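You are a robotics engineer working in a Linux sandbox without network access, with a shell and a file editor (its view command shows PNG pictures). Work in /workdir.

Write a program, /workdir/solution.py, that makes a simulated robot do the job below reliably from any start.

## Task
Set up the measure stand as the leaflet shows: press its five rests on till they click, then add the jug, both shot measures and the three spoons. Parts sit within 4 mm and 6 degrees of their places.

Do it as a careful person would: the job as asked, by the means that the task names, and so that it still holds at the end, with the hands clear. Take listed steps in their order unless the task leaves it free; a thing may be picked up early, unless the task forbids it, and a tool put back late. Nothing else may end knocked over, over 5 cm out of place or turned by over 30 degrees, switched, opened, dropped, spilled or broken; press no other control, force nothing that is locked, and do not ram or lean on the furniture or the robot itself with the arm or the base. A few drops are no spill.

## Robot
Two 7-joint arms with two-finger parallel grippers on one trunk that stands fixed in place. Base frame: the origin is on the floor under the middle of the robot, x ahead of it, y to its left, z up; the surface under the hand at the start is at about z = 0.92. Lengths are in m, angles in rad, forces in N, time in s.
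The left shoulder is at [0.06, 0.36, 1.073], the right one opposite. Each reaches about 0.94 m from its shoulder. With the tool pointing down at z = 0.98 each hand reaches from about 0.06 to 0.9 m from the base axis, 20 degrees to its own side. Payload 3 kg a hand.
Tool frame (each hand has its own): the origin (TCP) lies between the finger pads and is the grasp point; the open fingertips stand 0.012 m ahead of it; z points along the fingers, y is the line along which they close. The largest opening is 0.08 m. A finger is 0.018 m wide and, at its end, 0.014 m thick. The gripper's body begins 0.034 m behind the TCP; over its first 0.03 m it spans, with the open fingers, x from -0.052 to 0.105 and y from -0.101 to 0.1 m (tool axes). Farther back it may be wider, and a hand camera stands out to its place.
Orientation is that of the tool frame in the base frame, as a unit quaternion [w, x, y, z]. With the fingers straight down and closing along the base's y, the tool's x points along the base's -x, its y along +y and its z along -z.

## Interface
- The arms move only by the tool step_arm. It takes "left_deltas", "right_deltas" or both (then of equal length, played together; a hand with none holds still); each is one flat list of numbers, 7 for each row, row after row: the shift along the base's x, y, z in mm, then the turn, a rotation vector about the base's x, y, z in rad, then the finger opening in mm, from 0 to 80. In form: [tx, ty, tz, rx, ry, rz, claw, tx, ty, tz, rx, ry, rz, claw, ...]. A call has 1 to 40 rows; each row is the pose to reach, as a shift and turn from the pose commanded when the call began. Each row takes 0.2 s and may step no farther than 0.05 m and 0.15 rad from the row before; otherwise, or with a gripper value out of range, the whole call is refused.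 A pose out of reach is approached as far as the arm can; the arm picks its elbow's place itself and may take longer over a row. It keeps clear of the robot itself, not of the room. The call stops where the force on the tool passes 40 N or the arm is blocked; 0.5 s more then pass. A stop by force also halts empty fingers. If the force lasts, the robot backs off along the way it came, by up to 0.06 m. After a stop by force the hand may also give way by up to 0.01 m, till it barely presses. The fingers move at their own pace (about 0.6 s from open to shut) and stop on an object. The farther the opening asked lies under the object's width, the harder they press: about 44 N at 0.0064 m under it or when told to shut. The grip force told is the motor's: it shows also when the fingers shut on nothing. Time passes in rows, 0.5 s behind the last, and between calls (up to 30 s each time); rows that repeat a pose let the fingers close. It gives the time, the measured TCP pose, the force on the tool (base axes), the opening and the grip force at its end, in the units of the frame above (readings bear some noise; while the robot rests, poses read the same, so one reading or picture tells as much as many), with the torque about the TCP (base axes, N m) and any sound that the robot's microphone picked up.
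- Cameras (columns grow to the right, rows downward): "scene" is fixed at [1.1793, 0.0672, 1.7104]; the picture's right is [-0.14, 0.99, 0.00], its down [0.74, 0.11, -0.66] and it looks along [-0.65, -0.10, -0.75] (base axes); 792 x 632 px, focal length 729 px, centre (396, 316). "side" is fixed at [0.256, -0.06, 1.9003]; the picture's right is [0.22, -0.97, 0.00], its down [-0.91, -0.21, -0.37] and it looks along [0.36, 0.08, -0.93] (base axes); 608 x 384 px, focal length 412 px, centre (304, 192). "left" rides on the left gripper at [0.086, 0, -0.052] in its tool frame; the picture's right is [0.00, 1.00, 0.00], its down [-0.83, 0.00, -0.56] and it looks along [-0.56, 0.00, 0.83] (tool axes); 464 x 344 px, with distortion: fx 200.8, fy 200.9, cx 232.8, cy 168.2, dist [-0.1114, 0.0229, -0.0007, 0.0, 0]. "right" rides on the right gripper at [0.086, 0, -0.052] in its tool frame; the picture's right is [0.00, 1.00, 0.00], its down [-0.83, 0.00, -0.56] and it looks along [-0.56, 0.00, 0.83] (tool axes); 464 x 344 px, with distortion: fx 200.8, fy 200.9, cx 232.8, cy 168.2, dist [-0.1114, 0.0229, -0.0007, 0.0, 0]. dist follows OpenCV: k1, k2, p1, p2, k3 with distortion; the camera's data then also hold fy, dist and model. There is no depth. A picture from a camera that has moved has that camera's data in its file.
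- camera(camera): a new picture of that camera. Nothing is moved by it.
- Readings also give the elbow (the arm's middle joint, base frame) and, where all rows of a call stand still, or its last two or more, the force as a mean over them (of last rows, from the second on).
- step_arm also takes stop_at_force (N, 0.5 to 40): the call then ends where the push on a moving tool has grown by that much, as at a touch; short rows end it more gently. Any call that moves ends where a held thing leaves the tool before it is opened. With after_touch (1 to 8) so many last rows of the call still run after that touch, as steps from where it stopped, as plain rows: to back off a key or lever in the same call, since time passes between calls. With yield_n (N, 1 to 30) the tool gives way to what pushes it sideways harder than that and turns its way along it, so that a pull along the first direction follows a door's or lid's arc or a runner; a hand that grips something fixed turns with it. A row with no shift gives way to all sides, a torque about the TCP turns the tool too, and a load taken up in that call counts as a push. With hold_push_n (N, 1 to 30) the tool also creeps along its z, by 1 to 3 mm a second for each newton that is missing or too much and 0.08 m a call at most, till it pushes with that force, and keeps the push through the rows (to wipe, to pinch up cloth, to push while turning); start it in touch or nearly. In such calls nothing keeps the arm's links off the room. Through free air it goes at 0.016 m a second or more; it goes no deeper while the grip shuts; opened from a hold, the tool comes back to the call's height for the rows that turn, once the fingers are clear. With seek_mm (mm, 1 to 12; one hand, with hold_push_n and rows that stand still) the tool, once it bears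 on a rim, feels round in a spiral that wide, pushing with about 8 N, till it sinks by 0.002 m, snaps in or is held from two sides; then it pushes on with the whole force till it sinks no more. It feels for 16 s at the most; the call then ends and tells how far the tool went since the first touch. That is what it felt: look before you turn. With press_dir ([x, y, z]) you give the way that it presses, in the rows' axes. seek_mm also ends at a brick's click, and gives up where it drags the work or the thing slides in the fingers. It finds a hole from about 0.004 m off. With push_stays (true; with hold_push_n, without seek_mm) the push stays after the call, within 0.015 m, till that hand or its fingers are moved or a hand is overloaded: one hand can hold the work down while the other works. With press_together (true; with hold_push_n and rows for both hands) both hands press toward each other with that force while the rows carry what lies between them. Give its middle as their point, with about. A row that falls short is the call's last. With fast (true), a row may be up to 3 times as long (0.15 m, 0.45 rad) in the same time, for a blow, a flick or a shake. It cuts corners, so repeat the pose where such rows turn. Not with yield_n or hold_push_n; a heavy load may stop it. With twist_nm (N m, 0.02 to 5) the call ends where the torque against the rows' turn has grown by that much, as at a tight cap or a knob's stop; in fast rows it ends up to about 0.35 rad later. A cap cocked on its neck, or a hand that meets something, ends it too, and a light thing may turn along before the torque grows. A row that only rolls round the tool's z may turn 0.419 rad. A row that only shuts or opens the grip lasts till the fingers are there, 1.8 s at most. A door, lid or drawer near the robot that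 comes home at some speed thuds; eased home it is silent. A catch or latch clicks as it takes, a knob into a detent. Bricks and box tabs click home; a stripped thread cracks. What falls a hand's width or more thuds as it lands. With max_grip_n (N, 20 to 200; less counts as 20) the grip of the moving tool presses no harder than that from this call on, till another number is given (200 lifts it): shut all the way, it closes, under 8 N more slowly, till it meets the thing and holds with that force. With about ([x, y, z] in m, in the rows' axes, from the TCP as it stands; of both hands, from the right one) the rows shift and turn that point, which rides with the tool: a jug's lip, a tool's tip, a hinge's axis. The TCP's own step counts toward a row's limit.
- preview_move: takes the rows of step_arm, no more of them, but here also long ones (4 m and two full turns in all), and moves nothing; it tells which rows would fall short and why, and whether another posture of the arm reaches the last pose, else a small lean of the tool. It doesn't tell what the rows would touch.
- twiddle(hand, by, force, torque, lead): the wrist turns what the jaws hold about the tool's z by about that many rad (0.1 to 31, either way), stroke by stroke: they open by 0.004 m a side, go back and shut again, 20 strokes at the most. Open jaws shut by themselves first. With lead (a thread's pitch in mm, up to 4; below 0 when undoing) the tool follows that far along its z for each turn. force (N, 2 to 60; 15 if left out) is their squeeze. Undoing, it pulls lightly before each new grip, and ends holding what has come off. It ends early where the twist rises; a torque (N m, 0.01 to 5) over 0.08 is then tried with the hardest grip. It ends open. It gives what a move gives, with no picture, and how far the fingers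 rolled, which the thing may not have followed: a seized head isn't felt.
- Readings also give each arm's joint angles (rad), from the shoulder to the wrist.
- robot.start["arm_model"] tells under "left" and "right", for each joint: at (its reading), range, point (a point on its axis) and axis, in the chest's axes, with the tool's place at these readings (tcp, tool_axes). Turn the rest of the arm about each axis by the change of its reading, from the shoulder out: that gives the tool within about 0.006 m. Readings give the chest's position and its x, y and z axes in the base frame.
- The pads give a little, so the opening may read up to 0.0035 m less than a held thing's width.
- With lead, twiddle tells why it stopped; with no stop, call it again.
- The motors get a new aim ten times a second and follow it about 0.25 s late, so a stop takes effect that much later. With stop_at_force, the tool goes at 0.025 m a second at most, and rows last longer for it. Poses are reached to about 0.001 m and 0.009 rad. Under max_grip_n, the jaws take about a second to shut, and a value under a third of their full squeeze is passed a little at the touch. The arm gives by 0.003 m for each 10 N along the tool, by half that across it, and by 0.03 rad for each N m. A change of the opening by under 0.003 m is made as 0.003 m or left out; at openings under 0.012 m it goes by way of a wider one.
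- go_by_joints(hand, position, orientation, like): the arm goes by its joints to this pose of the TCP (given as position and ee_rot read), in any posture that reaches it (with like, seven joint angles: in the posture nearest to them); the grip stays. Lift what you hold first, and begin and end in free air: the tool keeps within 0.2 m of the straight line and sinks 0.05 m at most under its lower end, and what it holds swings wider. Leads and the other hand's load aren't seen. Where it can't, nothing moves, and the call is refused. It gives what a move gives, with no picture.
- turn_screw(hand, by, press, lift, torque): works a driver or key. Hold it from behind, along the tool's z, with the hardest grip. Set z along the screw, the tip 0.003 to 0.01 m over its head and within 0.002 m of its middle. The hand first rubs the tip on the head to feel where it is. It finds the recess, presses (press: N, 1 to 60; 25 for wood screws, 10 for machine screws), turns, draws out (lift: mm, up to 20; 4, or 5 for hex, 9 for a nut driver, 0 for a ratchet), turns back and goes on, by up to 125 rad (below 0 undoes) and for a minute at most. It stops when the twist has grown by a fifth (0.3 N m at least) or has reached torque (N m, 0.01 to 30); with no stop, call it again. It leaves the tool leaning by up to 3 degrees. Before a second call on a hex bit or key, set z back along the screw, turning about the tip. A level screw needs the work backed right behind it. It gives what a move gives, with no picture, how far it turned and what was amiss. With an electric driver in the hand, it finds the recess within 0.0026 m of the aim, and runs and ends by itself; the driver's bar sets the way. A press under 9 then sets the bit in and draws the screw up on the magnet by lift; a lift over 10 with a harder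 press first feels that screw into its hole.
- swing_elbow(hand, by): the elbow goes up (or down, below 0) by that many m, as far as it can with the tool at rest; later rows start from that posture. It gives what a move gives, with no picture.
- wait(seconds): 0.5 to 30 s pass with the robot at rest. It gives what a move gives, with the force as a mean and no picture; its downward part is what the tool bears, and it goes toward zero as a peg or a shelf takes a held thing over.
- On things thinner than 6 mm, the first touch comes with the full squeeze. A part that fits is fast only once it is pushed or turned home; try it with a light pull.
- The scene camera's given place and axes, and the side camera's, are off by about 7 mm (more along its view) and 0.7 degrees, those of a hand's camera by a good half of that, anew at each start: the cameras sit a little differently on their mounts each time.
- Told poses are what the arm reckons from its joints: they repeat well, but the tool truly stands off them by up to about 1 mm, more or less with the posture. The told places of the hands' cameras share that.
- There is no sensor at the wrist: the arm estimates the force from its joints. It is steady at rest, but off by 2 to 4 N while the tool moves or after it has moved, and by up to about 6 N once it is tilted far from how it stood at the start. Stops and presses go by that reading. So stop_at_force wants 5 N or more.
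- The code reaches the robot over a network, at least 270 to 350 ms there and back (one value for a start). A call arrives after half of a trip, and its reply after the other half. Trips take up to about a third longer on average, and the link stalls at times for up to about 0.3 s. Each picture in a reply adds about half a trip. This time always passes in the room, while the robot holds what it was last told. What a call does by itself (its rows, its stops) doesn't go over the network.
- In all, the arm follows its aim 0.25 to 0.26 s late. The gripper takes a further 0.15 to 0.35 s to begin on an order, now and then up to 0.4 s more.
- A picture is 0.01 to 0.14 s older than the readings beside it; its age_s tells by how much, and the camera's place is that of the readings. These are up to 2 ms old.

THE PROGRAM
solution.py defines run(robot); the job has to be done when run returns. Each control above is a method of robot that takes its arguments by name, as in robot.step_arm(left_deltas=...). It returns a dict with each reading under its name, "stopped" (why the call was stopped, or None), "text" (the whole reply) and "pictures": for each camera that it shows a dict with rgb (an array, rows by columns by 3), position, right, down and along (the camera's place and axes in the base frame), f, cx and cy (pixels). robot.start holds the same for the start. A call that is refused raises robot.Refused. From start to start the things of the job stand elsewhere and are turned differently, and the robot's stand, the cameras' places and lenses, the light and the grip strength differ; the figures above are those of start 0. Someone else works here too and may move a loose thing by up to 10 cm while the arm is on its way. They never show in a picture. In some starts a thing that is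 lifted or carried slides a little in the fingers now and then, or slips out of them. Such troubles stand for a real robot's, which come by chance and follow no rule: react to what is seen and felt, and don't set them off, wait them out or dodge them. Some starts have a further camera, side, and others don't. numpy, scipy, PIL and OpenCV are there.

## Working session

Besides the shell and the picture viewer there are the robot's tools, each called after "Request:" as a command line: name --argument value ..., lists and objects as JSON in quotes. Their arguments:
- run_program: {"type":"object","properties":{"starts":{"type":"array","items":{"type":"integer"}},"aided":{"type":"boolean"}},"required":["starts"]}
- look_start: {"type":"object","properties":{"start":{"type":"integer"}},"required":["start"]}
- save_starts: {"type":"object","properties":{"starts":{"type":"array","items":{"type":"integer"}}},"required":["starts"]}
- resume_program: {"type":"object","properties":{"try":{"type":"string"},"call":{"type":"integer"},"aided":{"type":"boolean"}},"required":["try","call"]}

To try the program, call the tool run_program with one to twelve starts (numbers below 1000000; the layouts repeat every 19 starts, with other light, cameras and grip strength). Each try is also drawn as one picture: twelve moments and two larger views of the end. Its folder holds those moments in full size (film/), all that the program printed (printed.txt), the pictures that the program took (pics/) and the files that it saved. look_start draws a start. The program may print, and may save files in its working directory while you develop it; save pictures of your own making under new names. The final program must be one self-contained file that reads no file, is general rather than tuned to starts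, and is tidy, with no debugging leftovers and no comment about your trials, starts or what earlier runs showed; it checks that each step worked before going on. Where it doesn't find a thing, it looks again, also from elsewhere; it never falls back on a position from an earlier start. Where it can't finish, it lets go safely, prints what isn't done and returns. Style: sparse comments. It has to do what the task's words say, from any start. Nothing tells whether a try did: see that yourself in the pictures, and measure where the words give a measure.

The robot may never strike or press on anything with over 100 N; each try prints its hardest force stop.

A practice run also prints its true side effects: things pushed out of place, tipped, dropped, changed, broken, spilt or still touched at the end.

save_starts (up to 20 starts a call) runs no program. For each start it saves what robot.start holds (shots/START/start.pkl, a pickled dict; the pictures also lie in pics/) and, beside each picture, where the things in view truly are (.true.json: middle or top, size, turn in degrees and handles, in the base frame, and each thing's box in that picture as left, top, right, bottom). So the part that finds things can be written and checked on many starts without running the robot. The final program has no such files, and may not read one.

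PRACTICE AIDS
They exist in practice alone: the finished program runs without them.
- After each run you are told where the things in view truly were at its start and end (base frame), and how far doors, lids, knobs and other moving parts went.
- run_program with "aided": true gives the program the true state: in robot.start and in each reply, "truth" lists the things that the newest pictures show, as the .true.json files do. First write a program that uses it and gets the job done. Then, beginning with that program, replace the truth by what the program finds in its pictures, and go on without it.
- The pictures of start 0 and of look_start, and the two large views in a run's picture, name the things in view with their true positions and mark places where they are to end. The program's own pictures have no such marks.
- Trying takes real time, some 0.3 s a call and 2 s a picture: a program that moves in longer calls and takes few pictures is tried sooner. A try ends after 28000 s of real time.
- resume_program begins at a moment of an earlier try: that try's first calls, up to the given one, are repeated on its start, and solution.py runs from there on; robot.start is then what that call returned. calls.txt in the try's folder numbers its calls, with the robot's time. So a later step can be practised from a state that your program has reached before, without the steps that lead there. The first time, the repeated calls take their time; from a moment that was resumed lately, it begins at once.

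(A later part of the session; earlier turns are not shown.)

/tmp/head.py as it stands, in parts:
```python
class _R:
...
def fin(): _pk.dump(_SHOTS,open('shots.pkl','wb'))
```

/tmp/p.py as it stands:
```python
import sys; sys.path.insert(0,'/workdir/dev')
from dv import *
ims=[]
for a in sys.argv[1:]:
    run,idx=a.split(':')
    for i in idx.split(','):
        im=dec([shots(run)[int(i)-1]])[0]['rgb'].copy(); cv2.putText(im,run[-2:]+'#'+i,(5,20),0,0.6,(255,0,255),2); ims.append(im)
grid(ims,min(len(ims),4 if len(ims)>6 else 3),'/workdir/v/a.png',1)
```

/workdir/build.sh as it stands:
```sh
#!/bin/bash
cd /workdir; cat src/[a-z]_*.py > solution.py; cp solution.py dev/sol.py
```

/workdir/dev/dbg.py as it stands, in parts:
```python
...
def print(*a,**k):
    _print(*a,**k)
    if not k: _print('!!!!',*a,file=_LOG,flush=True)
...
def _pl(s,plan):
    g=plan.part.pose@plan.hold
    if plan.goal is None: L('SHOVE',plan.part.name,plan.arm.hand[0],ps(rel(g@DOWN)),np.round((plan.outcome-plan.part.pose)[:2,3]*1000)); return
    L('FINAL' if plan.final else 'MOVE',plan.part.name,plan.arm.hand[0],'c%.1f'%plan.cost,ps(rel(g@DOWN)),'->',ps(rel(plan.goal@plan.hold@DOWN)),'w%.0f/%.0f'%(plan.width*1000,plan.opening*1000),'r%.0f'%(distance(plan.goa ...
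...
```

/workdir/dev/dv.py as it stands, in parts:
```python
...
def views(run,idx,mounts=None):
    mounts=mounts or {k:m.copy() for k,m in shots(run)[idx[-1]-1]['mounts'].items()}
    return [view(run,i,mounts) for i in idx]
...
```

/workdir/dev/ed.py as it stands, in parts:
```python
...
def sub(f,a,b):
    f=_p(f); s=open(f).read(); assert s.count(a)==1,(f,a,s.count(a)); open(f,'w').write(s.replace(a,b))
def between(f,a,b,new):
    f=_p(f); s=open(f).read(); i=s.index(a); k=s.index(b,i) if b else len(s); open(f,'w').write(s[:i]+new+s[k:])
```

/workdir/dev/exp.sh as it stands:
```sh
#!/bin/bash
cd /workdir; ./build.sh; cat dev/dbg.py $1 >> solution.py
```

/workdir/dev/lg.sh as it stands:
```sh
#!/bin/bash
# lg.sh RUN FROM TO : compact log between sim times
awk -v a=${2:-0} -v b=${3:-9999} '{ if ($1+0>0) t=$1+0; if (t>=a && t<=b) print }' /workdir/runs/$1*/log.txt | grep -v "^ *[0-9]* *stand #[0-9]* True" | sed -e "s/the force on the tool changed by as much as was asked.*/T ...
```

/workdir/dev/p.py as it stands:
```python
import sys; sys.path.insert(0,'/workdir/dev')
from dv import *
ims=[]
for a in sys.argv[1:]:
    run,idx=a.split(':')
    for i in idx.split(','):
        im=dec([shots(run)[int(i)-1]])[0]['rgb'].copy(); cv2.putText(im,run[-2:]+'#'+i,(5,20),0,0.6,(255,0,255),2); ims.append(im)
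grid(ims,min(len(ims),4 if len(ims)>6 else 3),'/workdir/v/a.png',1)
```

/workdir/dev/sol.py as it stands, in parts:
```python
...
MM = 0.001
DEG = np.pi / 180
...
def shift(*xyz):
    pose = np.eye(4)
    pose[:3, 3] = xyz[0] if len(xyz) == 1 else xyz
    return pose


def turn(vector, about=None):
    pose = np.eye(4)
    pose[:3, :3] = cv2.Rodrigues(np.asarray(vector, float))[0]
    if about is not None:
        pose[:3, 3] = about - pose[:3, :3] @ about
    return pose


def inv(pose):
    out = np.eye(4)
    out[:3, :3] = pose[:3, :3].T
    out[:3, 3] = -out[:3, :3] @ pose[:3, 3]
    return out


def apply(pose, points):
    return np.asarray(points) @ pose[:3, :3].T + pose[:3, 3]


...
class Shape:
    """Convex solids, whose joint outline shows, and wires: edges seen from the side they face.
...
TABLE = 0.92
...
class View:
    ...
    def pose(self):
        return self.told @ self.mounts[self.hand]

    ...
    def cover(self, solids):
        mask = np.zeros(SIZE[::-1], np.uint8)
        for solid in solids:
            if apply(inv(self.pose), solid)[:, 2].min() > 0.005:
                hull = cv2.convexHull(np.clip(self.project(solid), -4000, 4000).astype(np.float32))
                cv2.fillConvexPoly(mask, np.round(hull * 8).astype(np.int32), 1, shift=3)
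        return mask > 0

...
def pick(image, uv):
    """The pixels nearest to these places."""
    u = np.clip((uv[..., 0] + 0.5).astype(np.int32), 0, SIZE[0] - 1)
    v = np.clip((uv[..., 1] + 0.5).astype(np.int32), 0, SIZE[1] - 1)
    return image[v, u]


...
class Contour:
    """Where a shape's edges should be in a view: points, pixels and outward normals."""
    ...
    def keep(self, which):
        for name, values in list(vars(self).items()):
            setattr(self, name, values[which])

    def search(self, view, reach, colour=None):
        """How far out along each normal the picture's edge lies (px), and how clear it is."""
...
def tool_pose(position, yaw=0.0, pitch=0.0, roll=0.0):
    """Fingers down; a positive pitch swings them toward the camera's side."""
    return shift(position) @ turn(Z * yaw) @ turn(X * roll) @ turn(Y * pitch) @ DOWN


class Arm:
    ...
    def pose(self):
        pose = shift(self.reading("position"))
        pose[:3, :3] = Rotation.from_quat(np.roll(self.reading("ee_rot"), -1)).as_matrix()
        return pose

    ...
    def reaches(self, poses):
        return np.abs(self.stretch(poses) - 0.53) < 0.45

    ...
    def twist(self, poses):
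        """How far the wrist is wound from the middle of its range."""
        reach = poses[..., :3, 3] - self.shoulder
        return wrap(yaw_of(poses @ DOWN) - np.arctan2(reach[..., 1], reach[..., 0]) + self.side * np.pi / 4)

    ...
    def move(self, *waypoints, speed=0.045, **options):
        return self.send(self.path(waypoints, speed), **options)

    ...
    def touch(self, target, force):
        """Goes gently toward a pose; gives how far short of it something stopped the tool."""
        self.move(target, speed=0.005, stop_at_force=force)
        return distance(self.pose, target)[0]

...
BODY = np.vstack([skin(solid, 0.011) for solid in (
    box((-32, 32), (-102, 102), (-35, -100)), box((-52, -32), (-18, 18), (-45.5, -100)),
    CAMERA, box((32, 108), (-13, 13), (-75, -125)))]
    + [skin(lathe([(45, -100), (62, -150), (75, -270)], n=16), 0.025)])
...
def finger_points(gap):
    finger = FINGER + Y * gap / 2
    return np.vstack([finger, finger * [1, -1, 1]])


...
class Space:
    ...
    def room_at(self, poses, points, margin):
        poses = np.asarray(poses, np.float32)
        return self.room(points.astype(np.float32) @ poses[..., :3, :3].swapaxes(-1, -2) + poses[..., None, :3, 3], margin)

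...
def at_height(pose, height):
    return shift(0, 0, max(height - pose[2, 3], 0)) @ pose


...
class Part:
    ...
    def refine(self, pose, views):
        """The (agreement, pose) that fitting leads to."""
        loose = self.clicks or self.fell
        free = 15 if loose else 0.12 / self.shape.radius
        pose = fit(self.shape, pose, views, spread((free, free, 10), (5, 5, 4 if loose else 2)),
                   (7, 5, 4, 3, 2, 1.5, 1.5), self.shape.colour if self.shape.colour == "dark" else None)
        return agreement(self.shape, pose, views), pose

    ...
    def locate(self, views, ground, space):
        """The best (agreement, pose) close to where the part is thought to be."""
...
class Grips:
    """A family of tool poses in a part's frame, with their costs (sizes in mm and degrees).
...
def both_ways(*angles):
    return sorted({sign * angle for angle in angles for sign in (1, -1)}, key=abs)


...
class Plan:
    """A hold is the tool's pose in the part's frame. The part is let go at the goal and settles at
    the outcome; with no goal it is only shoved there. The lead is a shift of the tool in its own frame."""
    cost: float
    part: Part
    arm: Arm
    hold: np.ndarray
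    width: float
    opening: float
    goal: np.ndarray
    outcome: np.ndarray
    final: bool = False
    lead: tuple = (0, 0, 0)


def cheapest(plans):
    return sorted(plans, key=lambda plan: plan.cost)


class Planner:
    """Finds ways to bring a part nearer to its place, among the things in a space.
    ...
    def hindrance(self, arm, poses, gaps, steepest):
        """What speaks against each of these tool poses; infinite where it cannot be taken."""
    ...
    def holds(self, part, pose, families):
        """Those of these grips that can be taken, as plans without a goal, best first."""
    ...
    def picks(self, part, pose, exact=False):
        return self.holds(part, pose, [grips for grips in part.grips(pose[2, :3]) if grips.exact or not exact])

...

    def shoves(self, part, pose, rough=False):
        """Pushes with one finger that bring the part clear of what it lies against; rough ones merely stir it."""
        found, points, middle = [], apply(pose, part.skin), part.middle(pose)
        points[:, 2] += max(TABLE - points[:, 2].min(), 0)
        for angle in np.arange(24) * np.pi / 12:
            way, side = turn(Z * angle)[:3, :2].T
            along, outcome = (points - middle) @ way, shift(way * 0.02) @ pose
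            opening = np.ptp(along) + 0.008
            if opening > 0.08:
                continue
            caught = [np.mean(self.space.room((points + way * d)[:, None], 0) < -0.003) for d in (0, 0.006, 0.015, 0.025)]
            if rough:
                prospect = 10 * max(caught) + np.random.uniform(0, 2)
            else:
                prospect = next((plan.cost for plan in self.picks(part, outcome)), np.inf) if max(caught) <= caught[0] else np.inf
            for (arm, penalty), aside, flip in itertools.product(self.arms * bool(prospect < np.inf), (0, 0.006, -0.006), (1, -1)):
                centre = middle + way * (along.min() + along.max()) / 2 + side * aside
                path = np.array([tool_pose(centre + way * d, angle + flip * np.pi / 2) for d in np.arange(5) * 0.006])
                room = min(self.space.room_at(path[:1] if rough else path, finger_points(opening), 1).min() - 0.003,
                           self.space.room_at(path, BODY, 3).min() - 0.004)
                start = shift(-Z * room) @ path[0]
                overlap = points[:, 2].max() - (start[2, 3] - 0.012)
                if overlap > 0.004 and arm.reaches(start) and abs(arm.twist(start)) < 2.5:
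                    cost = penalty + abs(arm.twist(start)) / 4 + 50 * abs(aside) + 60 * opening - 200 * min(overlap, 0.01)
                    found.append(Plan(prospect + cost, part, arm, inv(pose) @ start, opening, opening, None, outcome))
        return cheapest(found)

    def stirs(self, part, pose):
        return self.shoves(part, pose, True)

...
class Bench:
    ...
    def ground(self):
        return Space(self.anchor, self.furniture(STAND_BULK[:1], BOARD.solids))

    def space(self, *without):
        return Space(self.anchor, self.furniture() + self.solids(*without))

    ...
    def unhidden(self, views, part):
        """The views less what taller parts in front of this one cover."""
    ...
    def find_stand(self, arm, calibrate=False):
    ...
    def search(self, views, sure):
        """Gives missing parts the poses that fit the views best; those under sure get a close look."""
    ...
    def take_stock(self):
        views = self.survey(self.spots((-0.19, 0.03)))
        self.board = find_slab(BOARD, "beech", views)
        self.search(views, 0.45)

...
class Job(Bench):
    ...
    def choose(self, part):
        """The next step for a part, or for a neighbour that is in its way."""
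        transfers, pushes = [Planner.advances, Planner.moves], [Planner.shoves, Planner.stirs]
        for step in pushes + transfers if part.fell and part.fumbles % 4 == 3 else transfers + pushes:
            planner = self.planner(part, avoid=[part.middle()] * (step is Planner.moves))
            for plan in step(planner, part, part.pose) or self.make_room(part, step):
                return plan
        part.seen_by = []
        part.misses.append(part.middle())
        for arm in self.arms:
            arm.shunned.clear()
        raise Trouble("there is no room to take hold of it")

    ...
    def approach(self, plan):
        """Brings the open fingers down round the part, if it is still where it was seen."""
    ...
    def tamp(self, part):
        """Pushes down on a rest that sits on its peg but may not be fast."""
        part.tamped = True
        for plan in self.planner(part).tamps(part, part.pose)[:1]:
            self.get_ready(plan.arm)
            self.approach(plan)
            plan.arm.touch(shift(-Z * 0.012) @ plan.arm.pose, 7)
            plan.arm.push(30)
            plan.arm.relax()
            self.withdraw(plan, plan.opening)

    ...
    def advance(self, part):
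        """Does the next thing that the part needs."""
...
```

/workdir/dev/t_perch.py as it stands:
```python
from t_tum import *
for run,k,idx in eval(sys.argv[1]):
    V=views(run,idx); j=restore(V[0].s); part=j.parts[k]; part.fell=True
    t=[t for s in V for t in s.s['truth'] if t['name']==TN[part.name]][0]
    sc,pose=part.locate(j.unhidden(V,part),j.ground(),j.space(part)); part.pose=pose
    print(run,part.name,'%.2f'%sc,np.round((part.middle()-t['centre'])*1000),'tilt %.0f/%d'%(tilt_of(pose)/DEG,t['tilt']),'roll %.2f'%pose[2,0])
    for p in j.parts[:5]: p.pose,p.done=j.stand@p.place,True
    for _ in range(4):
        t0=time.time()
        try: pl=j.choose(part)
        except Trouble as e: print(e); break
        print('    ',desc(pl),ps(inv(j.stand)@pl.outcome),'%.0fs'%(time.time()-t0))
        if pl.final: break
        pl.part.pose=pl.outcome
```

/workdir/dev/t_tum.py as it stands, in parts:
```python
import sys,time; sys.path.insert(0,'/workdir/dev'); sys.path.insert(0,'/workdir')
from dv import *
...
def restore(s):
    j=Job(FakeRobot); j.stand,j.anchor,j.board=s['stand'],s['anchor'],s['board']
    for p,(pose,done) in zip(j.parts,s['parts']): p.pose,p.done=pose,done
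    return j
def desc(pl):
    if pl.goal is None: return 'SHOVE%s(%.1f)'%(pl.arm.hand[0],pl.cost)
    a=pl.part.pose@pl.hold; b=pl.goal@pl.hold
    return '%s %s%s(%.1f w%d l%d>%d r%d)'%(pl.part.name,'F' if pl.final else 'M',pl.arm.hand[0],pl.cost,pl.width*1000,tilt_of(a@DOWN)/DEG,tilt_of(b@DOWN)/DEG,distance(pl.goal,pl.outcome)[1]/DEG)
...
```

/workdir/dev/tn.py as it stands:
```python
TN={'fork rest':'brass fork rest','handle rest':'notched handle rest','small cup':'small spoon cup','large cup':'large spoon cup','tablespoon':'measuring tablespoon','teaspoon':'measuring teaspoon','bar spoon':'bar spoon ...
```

```bash
cd /workdir && cat dev/head.py; grep -n "" runs/022_start103/calls.txt | awk -F: '$0 ~ /1[23][0-9][0-9]\.[0-9]/' | sed -n '45,60p' | cut -c1-120; cat dev/ed.py; grep -n "TABLE\b *=" src/a_geom.py; python3 dev/p.py 022_start103:160,161,162
```

```text
class _R:
    def __init__(s,robot):
        s.r=robot; s.Refused=robot.Refused; s.start=dict(robot.start)
        s.start.setdefault('arm_model',{'left':{'point':[[0.06,0.36,0.0]]},'right':{'point':[[0.06,-0.36,0.0]]}})
    def __getattr__(s,k): return getattr(s.r,k)
def boot(robot):
    j=Job(_R(robot)); j.stand=j.anchor=shift(0,0,TABLE); return j
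def st(tag,a): print(tag,ps(a.pose@DOWN),'F',a.reading('force'),'M',a.reading('moment'),'gap %.1f'%(a.gap*1000),'gf',a.reading('grasp_force'),a.rig.reply.get('heard') or '',(a.rig.reply['stopped'] or '')[:60])
def tru(j,hand,*names):
    j.rig.look(hand); print('   ',[(t['name'][:9],t['centre'],t['yaw'],t['tilt']) for t in _cam[0] if any(n in t['name'] for n in names)])
def fin(): _pk.dump(_SHOTS,open('shots.pkl','wb'))
726:726 1284.0 s step_arm
727:727 1284.4 s camera
728:728 1286.9 s step_arm
729:729 1287.3 s camera
730:730 1298.3 s step_arm
731:731 1303.2 s step_arm
732:732 1305.3 s step_arm
733:733 1310.3 s step_arm
734:734 1312.0 s step_arm
735:735 1312.3 s camera
736:736 1314.9 s step_arm
737:737 1315.3 s camera
738:738 1317.8 s step_arm
739:739 1318.2 s camera
740:740 1330.1 s step_arm
741:741 1330.4 s camera
def _p(f): return '/workdir/'+(f if '.' in f else 'src/'+f+'.py')
def sub(f,a,b):
    f=_p(f); s=open(f).read(); assert s.count(a)==1,(f,a,s.count(a)); open(f,'w').write(s.replace(a,b))
def between(f,a,b,new):
    f=_p(f); s=open(f).read(); i=s.index(a); k=s.index(b,i) if b else len(s); open(f,'w').write(s[:i]+new+s[k:])
```

View /workdir/v/a.png

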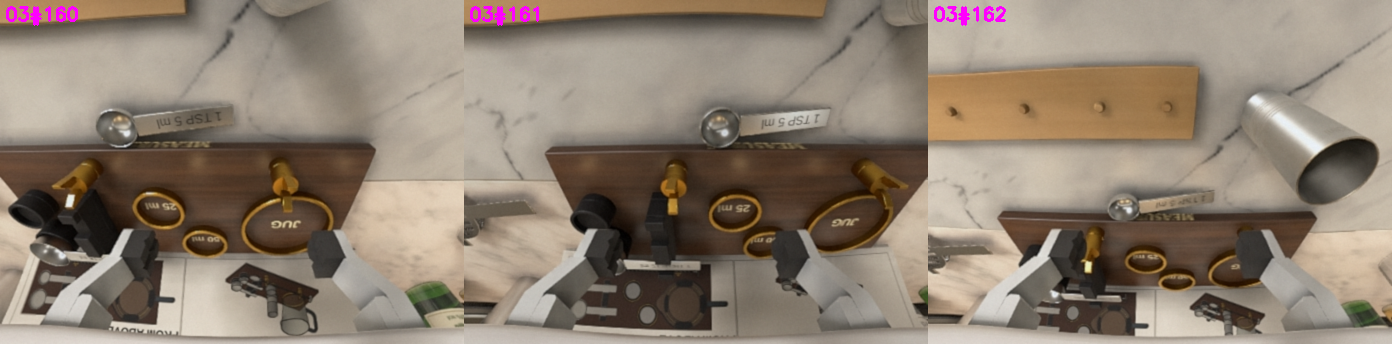

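```bash
cd /workdir && export OMP_NUM_THREADS=1 && cat > /tmp/e2.py <<'EOF'
import sys; sys.path.insert(0,'/workdir/dev')
from ed import *
between('h_plan','    def shoves(self, part, pose, rough=False):','    def stirs(', '''    def slides(self, part, pose, angles, rough=False):
        """Those of these directions that bring the part clear of what it lies against, as (cost, way, outcome)."""
        points = apply(pose, part.skin)
        points[:, 2] += max(TABLE - points[:, 2].min(), 0)
        for way in (turn(Z * angle)[:3, 0] for angle in angles):
            outcome = shift(way * 0.02) @ pose
            caught = [np.mean(self.space.room((points + way * d)[:, None], 0) < -0.003) for d in (0, 0.006, 0.015, 0.025)]
            if rough:
                yield 10 * max(caught) + np.random.uniform(0, 2), way, outcome
            elif max(caught) <= caught[0]:
                yield from ((plan.cost, way, outcome) for plan in self.picks(part, outcome)[:1])

    def shoves(self, part, pose, rough=False):
        """Pushes with one of the fingers, which straddle the part; rough ones merely stir it."""
        found, points, middle = [], apply(pose, part.skin), part.middle(pose)
        top = max(points[:, 2].max(), TABLE + np.ptp(points[:, 2]))
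        angles = [angle for angle in np.arange(24) * np.pi / 12 if np.ptp(points @ turn(Z * angle)[:3, 0]) < 0.072]
        for prospect, way, outcome in self.slides(part, pose, angles, rough):
            along, angle = (points - middle) @ way, np.arctan2(way[1], way[0])
            opening = np.ptp(along) + 0.008
            for (arm, penalty), aside, flip in itertools.product(self.arms, (0, 0.006, -0.006), (1, -1)):
                centre = middle + way * (along.min() + along.max()) / 2 + np.cross(Z, way) * aside
                path = np.array([tool_pose(centre + way * d, angle + flip * np.pi / 2) for d in np.arange(5) * 0.006])
                room = min(self.space.room_at(path[:1] if rough else path, finger_points(opening), 1).min() - 0.003,
                           self.space.room_at(path, BODY, 3).min() - 0.004)
                start = shift(-Z * room) @ path[0]
                overlap = top - (start[2, 3] - 0.012)
                if overlap > 0.004 and arm.reaches(start) and abs(arm.twist(start)) < 2.5:
                    cost = penalty + abs(arm.twist(start)) / 4 + 50 * abs(aside) + 60 * opening - 200 * min(overlap, 0.01)
                    found.append(Plan(prospect + cost, part, arm, inv(pose) @ start, opening, opening, None, outcome))
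        return cheapest(found)

    def drags(self, part, pose):
        """Pulls with one fingertip pressed on the part, or into its bowl."""
        found, points, spot = [], apply(pose, part.skin), apply(pose, part.shape.pivot)
        spot[2] = points[np.linalg.norm((points - spot)[:, :2], axis=1) < 0.012, 2].max()
        angles = np.arange(12) * np.pi / 6
        lines = [turn(Z * angle)[:3, 0] @ pose[:3, :3] for angle in angles]
        seats = [(apply(inv(pose), spot) / MM + 27 * line, -pose[2, :3], line) for line in lines]
        plans = self.holds(part, pose, [Grips(seats, 40, 40, (3,), both_ways(0, 18, 32))])[:20]
        for (prospect, _, outcome), plan in itertools.product(self.slides(part, pose, angles * bool(plans)), plans):
            cost = plan.cost + prospect + self.hindrance(plan.arm, outcome[None] @ plan.hold, (plan.opening,), 60)[0]
            if cost < np.inf:
                hold = shift(pose[2, :3] * 0.008) @ plan.hold
                found.append(dataclasses.replace(plan, cost=cost, hold=hold, outcome=outcome, on_top=True))
        return cheapest(found)

''')
sub('h_plan','''    final: bool = False
''','''    final: bool = False
    on_top: bool = False
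''')
sub('h_plan','self.slides(part, pose, angles * bool(plans))','self.slides(part, pose, angles if plans else [])')
sub('j_job','[Planner.shoves, Planner.stirs]','[Planner.shoves, Planner.drags, Planner.stirs]')
sub('j_job','''        self.approach(plan)
        arm.touch(shift(way * 0.024)''','''        self.approach(plan)
        if plan.on_top:
            arm.touch(shift(-Z * 0.028) @ arm.pose, 6)
            arm.move(shift(-Z * 1.5 * MM) @ arm.pose)
        arm.touch(shift(way * 0.024)''')
EOF
python3 /tmp/e2.py && ./build.sh && sed -i "s/return 'SHOVE%s(%.1f)'%(pl.arm.hand\[0\],pl.cost)/return '%s%s(%.1f)'%('DRAG' if pl.on_top else 'SHOVE',pl.arm.hand[0],pl.cost)/" dev/t_tum.py && sed -i "s/L('SHOVE',plan.part.name/L('DRAG' if plan.on_top else 'SHOVE',plan.part.name/" dev/dbg.py && python3 dev/t_perch.py "[('022_start103',6,[160,161,162]),('022_start103',6,[163,164,165]),('021_start91',5,[141,142,143])]"
```

```text
022_start103 teaspoon 0.70 [ 2.  1. -1.] tilt 9/9 roll -0.01
     DRAGr(0.4) [-102.1  -19.7    1. ] yaw 1.6 tilt 9.2 12s
     teaspoon Fr(1.6 w14 l2>12 r0) [  -9.8 -135.    30.2] yaw 0.0 tilt 0.0 0s
022_start103 teaspoon 0.78 [ 3.  2. 11.] tilt 169/9 roll 0.14
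     SHOVEr(5.9) [-102.3  -25.    25.1] yaw 90.7 tilt 168.6 6s
     teaspoon Mr(20.3 w14 l21>65 r74) [-292.8  -37.     0.8] yaw 130.2 tilt 9.1 1s
     teaspoon Fr(2.3 w14 l3>6 r0) [  -9.8 -135.    30.2] yaw 0.0 tilt 0.0 1s
021_start91 tablespoon 0.46 [ -1. -12.  -5.] tilt 67/137 roll 0.91
there is no room to take hold of it
```

```bash
cd /workdir && export OMP_NUM_THREADS=1 && sed -i 's/def slides(self, part, pose, angles/def escapes(self, part, pose, angles/; s/self\.slides(part, pose/self.escapes(part, pose/' src/h_plan.py && cat > dev/res1.py <<'EOF'

def run(robot):
    job=Job(_R(robot))
    try:
        for arm in job.arms: arm.move(at_height(arm.pose,1.15))
        for arm in job.arms: job.find_stand(arm,calibrate=True)
        job.take_stock()
        for p in job.parts[:6]: p.pose,p.done=job.stand@p.place,True
        part=job.parts[6]; part.pose=job.stand@shift(-.085,-.031,0)@part.lies[0]
        for p in job.parts: p.searches=1
        for _ in range(12):
            try: job.advance(part)
            except Trouble as e: print(e)
            if part.done: break
    except Exception: print(_tb.format_exc()[-900:])
    finally: fin()
EOF
dev/exp.sh "dev/head.py dev/res1.py"
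```

```text
(no output)
```

Request:
resume_program --try "022_start103" --call 729 --aided true

```text
start 103: the program ran to its end; ended at 1563 s after 136 calls; force stops 0; side effects: none; picture: runs/023_start103/film.png
truly, at the start (base frame, m): walnut measure stand middle [0.736, 0.052, 0.931], turned -90.0 degrees; measuring jug middle [0.761, 0.441, 0.974], turned -47.0 degrees; double shot measure middle [0.569, 0.133, 0.958], turned -95.0 degrees; single shot measure middle [0.565, 0.417, 0.933], turned 15.0 degrees; measuring tablespoon middle [0.683, 0.276, 0.925], turned -86.0 degrees; measuring teaspoon middle [0.608, 0.328, 0.923], turned -92.0 degrees; bar spoon middle [0.639, 0.032, 0.932], turned -93.0 degrees; brass fork rest middle [0.52, -0.229, 0.928], turned 154.0 degrees; brass fork rest middle [0.562, 0.015, 0.947], turned -90.0 degrees; large spoon cup middle [0.562, -0.04, 0.937], turned -90.0 degrees; small spoon cup middle [0.562, -0.1, 0.939], turned -90.0 degrees; notched handle rest middle [0.591, -0.173, 0.934], turned 0.0 degrees; narrow parts board middle [0.562, -0.075, 0.926], turned -90.0 degrees; ice tongs middle [0.608, -0.365, 0.931], turned -87.0 degrees; cocktail strainer middle [0.744, -0.239, 0.927], turned -82.0 degrees; shaker lid middle [0.935, -0.265, 1.07], turned -90.0 degrees
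truly, at the end (base frame, m): walnut measure stand middle [0.738, 0.052, 0.931], turned -90.0 degrees; measuring jug middle [0.761, 0.441, 0.974], turned -47.0 degrees; double shot measure middle [0.569, 0.133, 0.958], turned -95.0 degrees; single shot measure middle [0.565, 0.417, 0.933], turned 15.0 degrees; measuring tablespoon middle [0.775, -0.045, 0.954], turned -90.0 degrees; measuring teaspoon middle [0.729, -0.047, 0.957], turned -89.0 degrees; bar spoon middle [0.438, 0.231, 0.932], turned -108.0 degrees; brass fork rest middle [0.686, -0.008, 0.953], turned 91.0 degrees; brass fork rest middle [0.685, 0.142, 0.953], turned -90.0 degrees; large spoon cup middle [0.776, -0.083, 0.943], turned -153.0 degrees; small spoon cup middle [0.729, -0.083, 0.945], turned -156.0 degrees; notched handle rest middle [0.752, -0.023, 0.951], turned -89.0 degrees; narrow parts board middle [0.562, -0.075, 0.926], turned -90.0 degrees; cocktail strainer middle [0.744, -0.239, 0.927], turned -82.0 degrees; measure stand leaflet middle [0.912, 0.05, 1.053], turned -90.0 degrees; ice tongs middle [0.608, -0.365, 0.931], turned -87.0 degrees
truly, parts that move: syrup pump slides from 0 (shut) to 20 (open) mm: -0 at the start, -0 to -0 on the way, -0 at the end
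```

```bash
cd /workdir && W=170 dev/lg.sh 023_start103; echo; dev/lg.sh 022_start109 1180 1630 | grep -v "^ *[0-9]* *\. \|SENSE" | head -50
```

```text
1313 stand right (737.3 51.4 919.2 y0.6 t0.0) 0.73 [-3.7  5.1 -5.1 -0.6  2.2 -5.8]
1351 stand left (738.7 52.6 920.7 y0.6 t0.0) 0.74 [ 2.  -5.7 -2.7  0.9 -0.  -0.8]
1451 ex? bar spoon #29 0.63 (-297.9 183.2 10.1 y-18.2 t0.6) err[1, 2, -1] ty-108.0 tt0 TAKEN
1451 search #29 board (-177.8 -126.0 -1.7 y-0.7 t0.0) fo fo ha sm la? ta te ba si do ju
1462 ex teaspoon l #32 0.72 (-85.0 -29.5 3.1 y3.1 t10.4) err[1, 1, 1] ty-87.0 tt9 
1462 DRAG teaspoon l (-112.0 -26.6 35.7 y-90.7 t0.0) [-17. -10.]
1491     . l {sf: 6} (-111.8 -25.6 26.1 y-90.9 t0.1) F [-2.4, -3.0, 1.3] TOUCH
1520 ex teaspoon r #36 0.76 (-106.1 -42.1 -0.0 y0.8 t9.3) err[0, -1, -1] ty-88.0 tt9 
1520 FINAL teaspoon r c2.2 (-106.2 -8.4 14.6 y90.7 t3.4) -> (-9.8 -104.1 50.1 y90.0 t6.0) w15/23 r0
1563 ex teaspoon r #41 0.79 (-9.6 -134.8 30.8 y0.6 t0.7) err[-1, -1, 0] ty-89.0 tt0 astray 0.3 0.9

1182 DROP injected
1185 FELL teaspoon (-42.5 -135.0 60.8 y-7.0 t1.1)
1185 LOSE teaspoon 0.66
!!!! The teaspoon: it slipped out of the fingers
1188 MISSING teaspoon ['teaspoon']
1239 ex? teaspoon #142 0.81 (-51.8 -122.7 40.1 y-167.5 t172.7) err[0, 1, 12] ty-104.0 tt9 TAKEN
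1239 search #142 board (-172.3 -127.2 -1.9 y-0.1 t0.1) te ba si do ju
1239 MOVE teaspoon l c14.2 (-46.0 -98.9 33.7 y-102.7 t36.1) -> (-318.7 -75.5 57.4 y-107.7 t52.8) w15/27 r75
1268   held #144 gap 14.1 0.39/0.74 err[4, 15, -3] ty77.0 tt112 SLID t69 err[4, 12, -3] ty77.0 tt112
1268 ASIDE teaspoon (-315.2 -64.1 97.0 y163.6 t69.2)
!!!! The teaspoon: it slid in the fingers
1290 ex fork rest l #147 0.69 (-52.5 -60.1 14.7 y179.7 t0.2) err[0, 0, 1] ty-90.0 tt0 astray 0.6 0.3
1290 TAMP fork rest
1326 ex fork rest l #151 0.69 (-52.6 -60.2 14.9 y-0.5 t0.2) err[-1, 0, 1] ty-90.0 tt0 astray 0.7 0.5
1347 ex small cup r #154 0.64 (-9.7 -135.2 14.2 y1.8 t2.2) err[0, 1, -2] ty108.0 tt0 astray 0.4 2.2
1347 TAMP small cup
1384 ex small cup r #158 0.63 (-9.6 -135.3 14.3 y1.6 t2.3) err[1, 1, -2] ty108.0 tt0 astray 0.4 2.3
1396   tumbled teaspoon #161 0 0.35 (-322.7 -66.3 15.7 y154.8 t107.3) err[18, -11, -11] ty95.0 tt179 1s
1396 LOSE teaspoon 0.38
1396 ex teaspoon r #161 0.35 None  
1396 MISSING teaspoon ['teaspoon']
1447   tumbled teaspoon #168 0 0.63 (-57.0 -150.0 14.8 y-1.9 t113.8) err[275, -33, 5] ty95.0 tt179 1s
1447 ex? teaspoon #168 0.64 (-83.7 -149.4 5.8 y1.9 t66.1) err[263, -32, 1] ty95.0 tt179 h1
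1447 ex? teaspoon #168 0.00 (-463.8 -304.9 15.9 y176.1 t177.9) err[-124, -186, 2] ty95.0 tt179 h1
1470   tumbled teaspoon #171 0 0.53 (-168.5 101.2 3.6 y40.5 t124.1) err[145, 207, -8] ty95.0 tt179 2s
1470 ex? teaspoon #171 0.53 (-168.5 101.2 3.6 y40.5 t124.1) err[145, 207, -8] ty95.0 tt179 h1
1483   tumbled teaspoon #174 0 0.58 (-341.9 -49.2 17.5 y175.3 t174.6) err[1, -1, 2] ty95.0 tt179 1s
1483 ex? teaspoon #174 0.70 (-343.2 -49.3 15.3 y-12.6 t179.6) err[0, -1, 0] ty95.0 tt179 h2
1494   tumbled teaspoon #177 0 0.58 (-342.6 -49.6 17.2 y165.8 t175.6) err[0, -1, 1] ty95.0 tt179 1s
1494 ex? teaspoon #177 0.70 (-343.7 -49.7 15.4 y-5.1 t179.3) err[0, -1, 0] ty95.0 tt179 TAKEN
1494 search #177 board (-174.3 -129.6 1.5 y0.2 t0.1) te ba si do ju
1494 MOVE teaspoon l c3.4 (-343.7 -49.7 15.2 y-84.9 t0.7) -> (-171.1 -202.6 23.3 y-164.8 t0.1) w28/39 r0
1554   tumbled teaspoon #182 0 0.70 (-172.8 -203.1 27.6 y5.4 t174.3) err[-1, -1, 2] ty16.0 tt177 1s
1554 ex teaspoon l #182 0.82 (-173.1 -202.2 24.6 y-76.4 t175.6) err[-1, -1, -1] ty16.0 tt177 
1554 MOVE teaspoon l c17.0 (-216.1 -214.4 17.6 y-164.2 t25.9) -> (-322.2 -98.8 37.5 y150.9 t65.9) w15/27 r75
1627   tumbled teaspoon #187 0 0.65 (-368.8 -72.0 1.7 y-119.7 t11.0) err[1, 1, -1] ty151.0 tt9 1s
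1627 ex teaspoon r #187 0.65 (-368.8 -72.0 1.7 y-119.7 t11.0) err[1, 1, -1] ty151.0 tt9 
1627 FINAL teaspoon r c3.1 (-338.9 -87.6 16.3 y-30.0 t3.3) -> (-9.2 -104.1 50.0 y89.7 t7.8) w15/23 r0
```

```bash
cd /workdir && export OMP_NUM_THREADS=1 && cat > dev/t_sense.py <<'EOF'
from t_tum import *
import glob,re,os
def cases():
    C=[]
    for f in sorted(glob.glob('/workdir/runs/02[0-3]_*/log.txt')):
        run=f.split('/')[-2]; seen=set(); n=0
        for l in open(f):
            m=re.match(r' *\d+ examine\?? (tablespoon|teaspoon) (?:[lr] )?#(\d+) ([\d.]+) \((\S+) (\S+) (\S+) y\S+ t(\S+)\) err\[(-?\d+), (-?\d+), (-?\d+)\] ty\S+ tt(\d+)',l)
            if 'SENSE t' in l: n=1; continue
            if m and n and abs(int(m[8]))<8 and abs(int(m[9]))<8 and float(m[3])>0.45 and abs(np.cos(int(m[11])*DEG))>0.8:
                key=(m[1],round(float(m[4])/6),round(float(m[5])/6)); 
                if sum(k==key for k in seen)<1 or (float(m[7])>90)!=(int(m[11])>90):
                    seen.add(key); C.append((run,5+(m[1]=='teaspoon'),int(m[2]),(float(m[4]),float(m[5]),float(m[6])),int(m[11])))
            n=0
    return C
def one(c):
    run,k,i,pos,tt=c
    V=views(run,[i-2,i-1,i]); j=restore(V[0].s); part=j.parts[k]; part.fell=True
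    if part.pose is None: return None
    W=j.unhidden(V,part); ground,space=j.ground(),j.space(part); rec=[]
    def rwr(found,views,ground,space):
        twins=[found,part.refine(found[1]@turn(Y*np.pi,part.shape.pivot),views)]
        over,up=sorted(twins,key=lambda o:o[1][2,2])
        m=part.mark; f=cnt=0
        for view in views:
            contour=Contour(Shape([m.ring]),up[1],view,1.5); contour.keep(pick(view.cover([apply(up[1],m.window)]),contour.uv))
            if len(contour.uv)>3:
                gap,st=contour.search(view,2); f+=(st*np.exp(-(gap/2)**2)).sum(); cnt+=len(gap)
        rec.extend([f/(cnt+10),up[0],over[0],1000*ground.room(apply(up[1],part.core.corners),0),1000*space.room(apply(up[1],part.skin),1),1000*space.room(apply(over[1],part.skin),1),1000*space.room(apply(over[1],part.core.corners),1)])
        return found
    part.right_way_round=rwr; part.locate(W,ground,space)
    return (tt>90,rec[0],'%s %d #%d %s mark %.2f up %.2f over %.2f | upcore %.0f upskin %.0f overskin %.0f overcore %.0f'%(run[4:],k,i,pos,*rec))
if __name__=='__main__':
    from multiprocessing import Pool
    C=cases(); print(len(C))
    for r in sorted(x for x in Pool(2).map(one,C,1) if x):
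        if (r[0] and r[1]>0.3) or (not r[0] and r[1]<0.55): print('DOWN' if r[0] else 'UP  ',r[2])
EOF
time python3 dev/t_sense.py
```

```text
31
UP   start111 6 #156 (-42.3, -96.3, 43.2) mark 0.20 up 0.73 over 0.79 | upcore 4 upskin -30 overskin -29 overcore 10
UP   start111 6 #160 (-42.4, -96.5, 42.2) mark 0.22 up 0.71 over 0.81 | upcore 3 upskin -31 overskin -29 overcore 9
UP   start111 6 #152 (-41.4, -96.8, 43.0) mark 0.27 up 0.71 over 0.78 | upcore 2 upskin -30 overskin -29 overcore 10
UP   start97 5 #103 (18.4, -134.7, 30.0) mark 0.34 up 0.61 over 0.56 | upcore 8 upskin -10 overskin -7 overcore -5
UP   start109 6 #142 (-51.8, -122.7, 40.1) mark 0.38 up 0.73 over 0.80 | upcore 1 upskin -34 overskin -35 overcore 10
UP   start103 6 #169 (-84.9, -26.1, 25.9) mark 0.40 up 0.78 over 0.81 | upcore 1 upskin -1 overskin -1 overcore 10
UP   start103 6 #165 (-82.4, -25.3, 25.1) mark 0.42 up 0.71 over 0.78 | upcore 1 upskin -0 overskin -5 overcore -5
UP   start103 6 #147 (-85.1, -35.7, 1.1) mark 0.49 up 0.81 over 0.84 | upcore 1 upskin -8 overskin -3 overcore -3
DOWN start109 6 #174 (-343.2, -49.3, 15.3) mark 0.39 up 0.50 over 0.58 | upcore -9 upskin -9 overskin 1 overcore 1
DOWN start109 6 #182 (-173.1, -202.2, 24.6) mark 0.42 up 0.62 over 0.70 | upcore -10 upskin -14 overskin -1 overcore 3
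real	0m22.233s
user	0m34.268s
sys	0m2.073s
```

```bash
cd /workdir && export OMP_NUM_THREADS=1 && sed -i "s#runs/02\[0-3\]_#runs/0[12][0-9]_#; s/if (r\[0\] and r\[1\]>0.3) or (not r\[0\] and r\[1\]<0.55)/if r[0] or r[1]<0.2/" dev/t_sense.py && time python3 dev/t_sense.py 2>&1 | cut -c1-150 | tail -50
```

```text
DOWN start74 6 #76 (-257.8, 300.1, 16.7) mark 0.40 up 0.59 over 0.66 | upcore -14 upskin -14 overskin -1 overcore -1
DOWN start85 5 #109 (-222.6, 226.7, 22.3) mark 0.40 up 0.59 over 0.72 | upcore -18 upskin -18 overskin 1 overcore 1
DOWN start72 6 #82 (-280.1, 241.4, 16.7) mark 0.40 up 0.59 over 0.70 | upcore -9 upskin -9 overskin -0 overcore 1
DOWN start76 6 #84 (-188.6, 227.3, 16.3) mark 0.41 up 0.63 over 0.73 | upcore -11 upskin -11 overskin 0 overcore 1
DOWN start72 6 #93 (-190.0, 289.3, 17.3) mark 0.41 up 0.57 over 0.67 | upcore -10 upskin -10 overskin -1 overcore 2
DOWN start80 6 #140 (-170.8, 5.7, 20.9) mark 0.41 up 0.67 over 0.77 | upcore -10 upskin -14 overskin -1 overcore 2
DOWN start76 6 #108 (-183.2, 219.0, 16.5) mark 0.42 up 0.63 over 0.72 | upcore -11 upskin -11 overskin 1 overcore 1
DOWN start76 6 #100 (-185.2, 231.8, 16.2) mark 0.42 up 0.63 over 0.74 | upcore -11 upskin -11 overskin 1 overcore 1
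DOWN start75 6 #123 (-133.0, 224.1, 15.5) mark 0.42 up 0.60 over 0.70 | upcore -12 upskin -12 overskin -0 overcore -0
DOWN start109 6 #182 (-173.1, -202.2, 24.6) mark 0.42 up 0.62 over 0.70 | upcore -10 upskin -14 overskin -1 overcore 3
DOWN start74 6 #58 (-256.4, 314.3, 16.6) mark 0.42 up 0.66 over 0.76 | upcore -13 upskin -13 overskin -2 overcore -0
DOWN start81 6 #162 (-172.0, -276.5, 20.2) mark 0.43 up 0.67 over 0.75 | upcore -14 upskin -17 overskin -4 overcore -4
DOWN start72 6 #38 (-263.3, 238.1, 16.1) mark 0.43 up 0.52 over 0.67 | upcore -11 upskin -11 overskin 0 overcore 0
DOWN start75 6 #111 (-135.2, 250.9, 15.6) mark 0.43 up 0.68 over 0.79 | upcore -11 upskin -11 overskin 0 overcore 0
DOWN start84 6 #126 (-165.9, -88.1, 21.1) mark 0.43 up 0.67 over 0.76 | upcore -11 upskin -15 overskin -2 overcore 2
DOWN start81 6 #150 (-136.7, 276.3, 14.6) mark 0.43 up 0.61 over 0.73 | upcore -13 upskin -13 overskin 1 overcore 1
DOWN start82 6 #132 (-173.6, -83.3, 20.4) mark 0.43 up 0.67 over 0.73 | upcore -10 upskin -14 overskin -1 overcore 2
DOWN start81 6 #166 (-170.0, -276.5, 20.3) mark 0.44 up 0.68 over 0.79 | upcore -14 upskin -16 overskin -6 overcore -6
DOWN start74 6 #112 (-251.4, 279.2, 16.8) mark 0.44 up 0.61 over 0.70 | upcore -13 upskin -13 overskin -0 overcore -0
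DOWN start72 6 #74 (-278.1, 242.1, 16.9) mark 0.44 up 0.57 over 0.67 | upcore -11 upskin -11 overskin -1 overcore 1
DOWN start72 6 #42 (-266.3, 239.8, -12.1) mark 0.44 up 0.52 over 0.69 | upcore -12 upskin -12 overskin -0 overcore -0
DOWN start74 6 #62 (-258.9, 317.0, -12.5) mark 0.44 up 0.60 over 0.68 | upcore -14 upskin -14 overskin -1 overcore 1
DOWN start72 6 #50 (-266.4, 241.7, -9.5) mark 0.44 up 0.51 over 0.65 | upcore -9 upskin -9 overskin 0 overcore 2
DOWN start72 6 #70 (-271.4, 240.6, -12.5) mark 0.45 up 0.59 over 0.69 | upcore -12 upskin -12 overskin 1 overcore 2
DOWN start85 5 #85 (-222.6, 235.4, 22.1) mark 0.45 up 0.58 over 0.70 | upcore -18 upskin -18 overskin 0 overcore 0
DOWN start80 6 #135 (-171.9, 5.6, 20.7) mark 0.45 up 0.68 over 0.77 | upcore -10 upskin -14 overskin -0 overcore 3
DOWN start76 6 #72 (-193.1, 218.5, -12.0) mark 0.45 up 0.65 over 0.78 | upcore -12 upskin -12 overskin 0 overcore 1
DOWN start82 6 #120 (-287.1, 115.1, 15.2) mark 0.45 up 0.61 over 0.69 | upcore -10 upskin -10 overskin -1 overcore 2
DOWN start74 6 #72 (-256.5, 311.1, -12.1) mark 0.45 up 0.66 over 0.75 | upcore -13 upskin -13 overskin -1 overcore -0
DOWN start72 6 #62 (-266.3, 237.8, -12.2) mark 0.45 up 0.55 over 0.70 | upcore -12 upskin -12 overskin 0 overcore 0
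DOWN start75 6 #103 (-140.5, 241.2, -11.6) mark 0.45 up 0.60 over 0.74 | upcore -12 upskin -12 overskin -1 overcore 1
DOWN start74 6 #80 (-259.4, 302.8, -11.8) mark 0.45 up 0.61 over 0.72 | upcore -13 upskin -13 overskin -2 overcore 0
DOWN start76 6 #88 (-191.5, 222.9, -13.0) mark 0.46 up 0.64 over 0.73 | upcore -13 upskin -13 overskin -1 overcore -1
DOWN start72 6 #46 (-263.9, 235.8, -12.2) mark 0.46 up 0.51 over 0.62 | upcore -12 upskin -12 overskin 0 overcore 0
DOWN start75 6 #95 (-140.0, 239.7, -11.6) mark 0.46 up 0.62 over 0.75 | upcore -12 upskin -12 overskin -0 overcore 0
DOWN start74 6 #87 (-259.5, 303.9, -12.2) mark 0.47 up 0.60 over 0.68 | upcore -13 upskin -13 overskin 0 overcore 0
DOWN start74 6 #55 (-259.3, 318.0, -15.5) mark 0.47 up 0.58 over 0.63 | upcore -16 upskin -16 overskin -2 overcore -2
DOWN start76 6 #80 (-193.4, 220.7, -11.2) mark 0.47 up 0.67 over 0.73 | upcore -11 upskin -11 overskin 1 overcore 1
DOWN start74 6 #108 (-248.7, 279.7, -12.1) mark 0.47 up 0.63 over 0.75 | upcore -13 upskin -13 overskin -1 overcore -0
DOWN start75 6 #79 (-138.7, 245.6, -12.0) mark 0.48 up 0.61 over 0.72 | upcore -12 upskin -12 overskin -0 overcore -0
DOWN start75 6 #107 (-140.1, 243.9, -11.2) mark 0.48 up 0.67 over 0.77 | upcore -11 upskin -11 overskin -0 overcore 1
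DOWN start75 6 #99 (-140.0, 243.7, -11.2) mark 0.48 up 0.66 over 0.76 | upcore -11 upskin -11 overskin 0 overcore 0
DOWN start75 6 #87 (-139.8, 241.1, -11.7) mark 0.49 up 0.62 over 0.72 | upcore -12 upskin -12 overskin -0 overcore 1
DOWN start74 6 #83 (-256.8, 304.7, -11.5) mark 0.49 up 0.65 over 0.72 | upcore -12 upskin -12 overskin -0 overcore -0
DOWN start74 6 #97 (-256.4, 303.2, -11.1) mark 0.49 up 0.64 over 0.73 | upcore -12 upskin -12 overskin -1 overcore 0
DOWN start75 6 #91 (-138.8, 243.7, -11.5) mark 0.49 up 0.66 over 0.76 | upcore -12 upskin -12 overskin -1 overcore 0
DOWN start74 6 #94 (-259.7, 305.0, -12.0) mark 0.49 up 0.59 over 0.70 | upcore -13 upskin -13 overskin 0 overcore 0
DOWN start74 6 #90 (-256.4, 303.6, -11.3) mark 0.50 up 0.63 over 0.73 | upcore -12 upskin -12 overskin -1 overcore -0
DOWN start74 6 #65 (-255.5, 316.0, -11.7) mark 0.51 up 0.63 over 0.72 | upcore -13 upskin -13 overskin -1 overcore -0
DOWN start74 6 #69 (-259.8, 310.0, -12.6) mark 0.53 up 0.61 over 0.69 | upcore -13 upskin -13 overskin -0 overcore -0
real	2m18.209s
user	3m33.532s
sys	0m4.188s
```

```bash
cd /workdir && export OMP_NUM_THREADS=1 && python3 dev/t_sense.py > /tmp/sense.txt 2>&1; head -1 /tmp/sense.txt; grep -c DOWN /tmp/sense.txt; awk '{for(i=1;i<=NF;i++) if($i=="upcore" && ($(i+1)>-8 || $1=="UP")) print}' /tmp/sense.txt | cut -c1-150
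```

```text
150
71
UP   start111 6 #156 (-42.3, -96.3, 43.2) mark 0.20 up 0.73 over 0.79 | upcore 4 upskin -30 overskin -29 overcore 10
```

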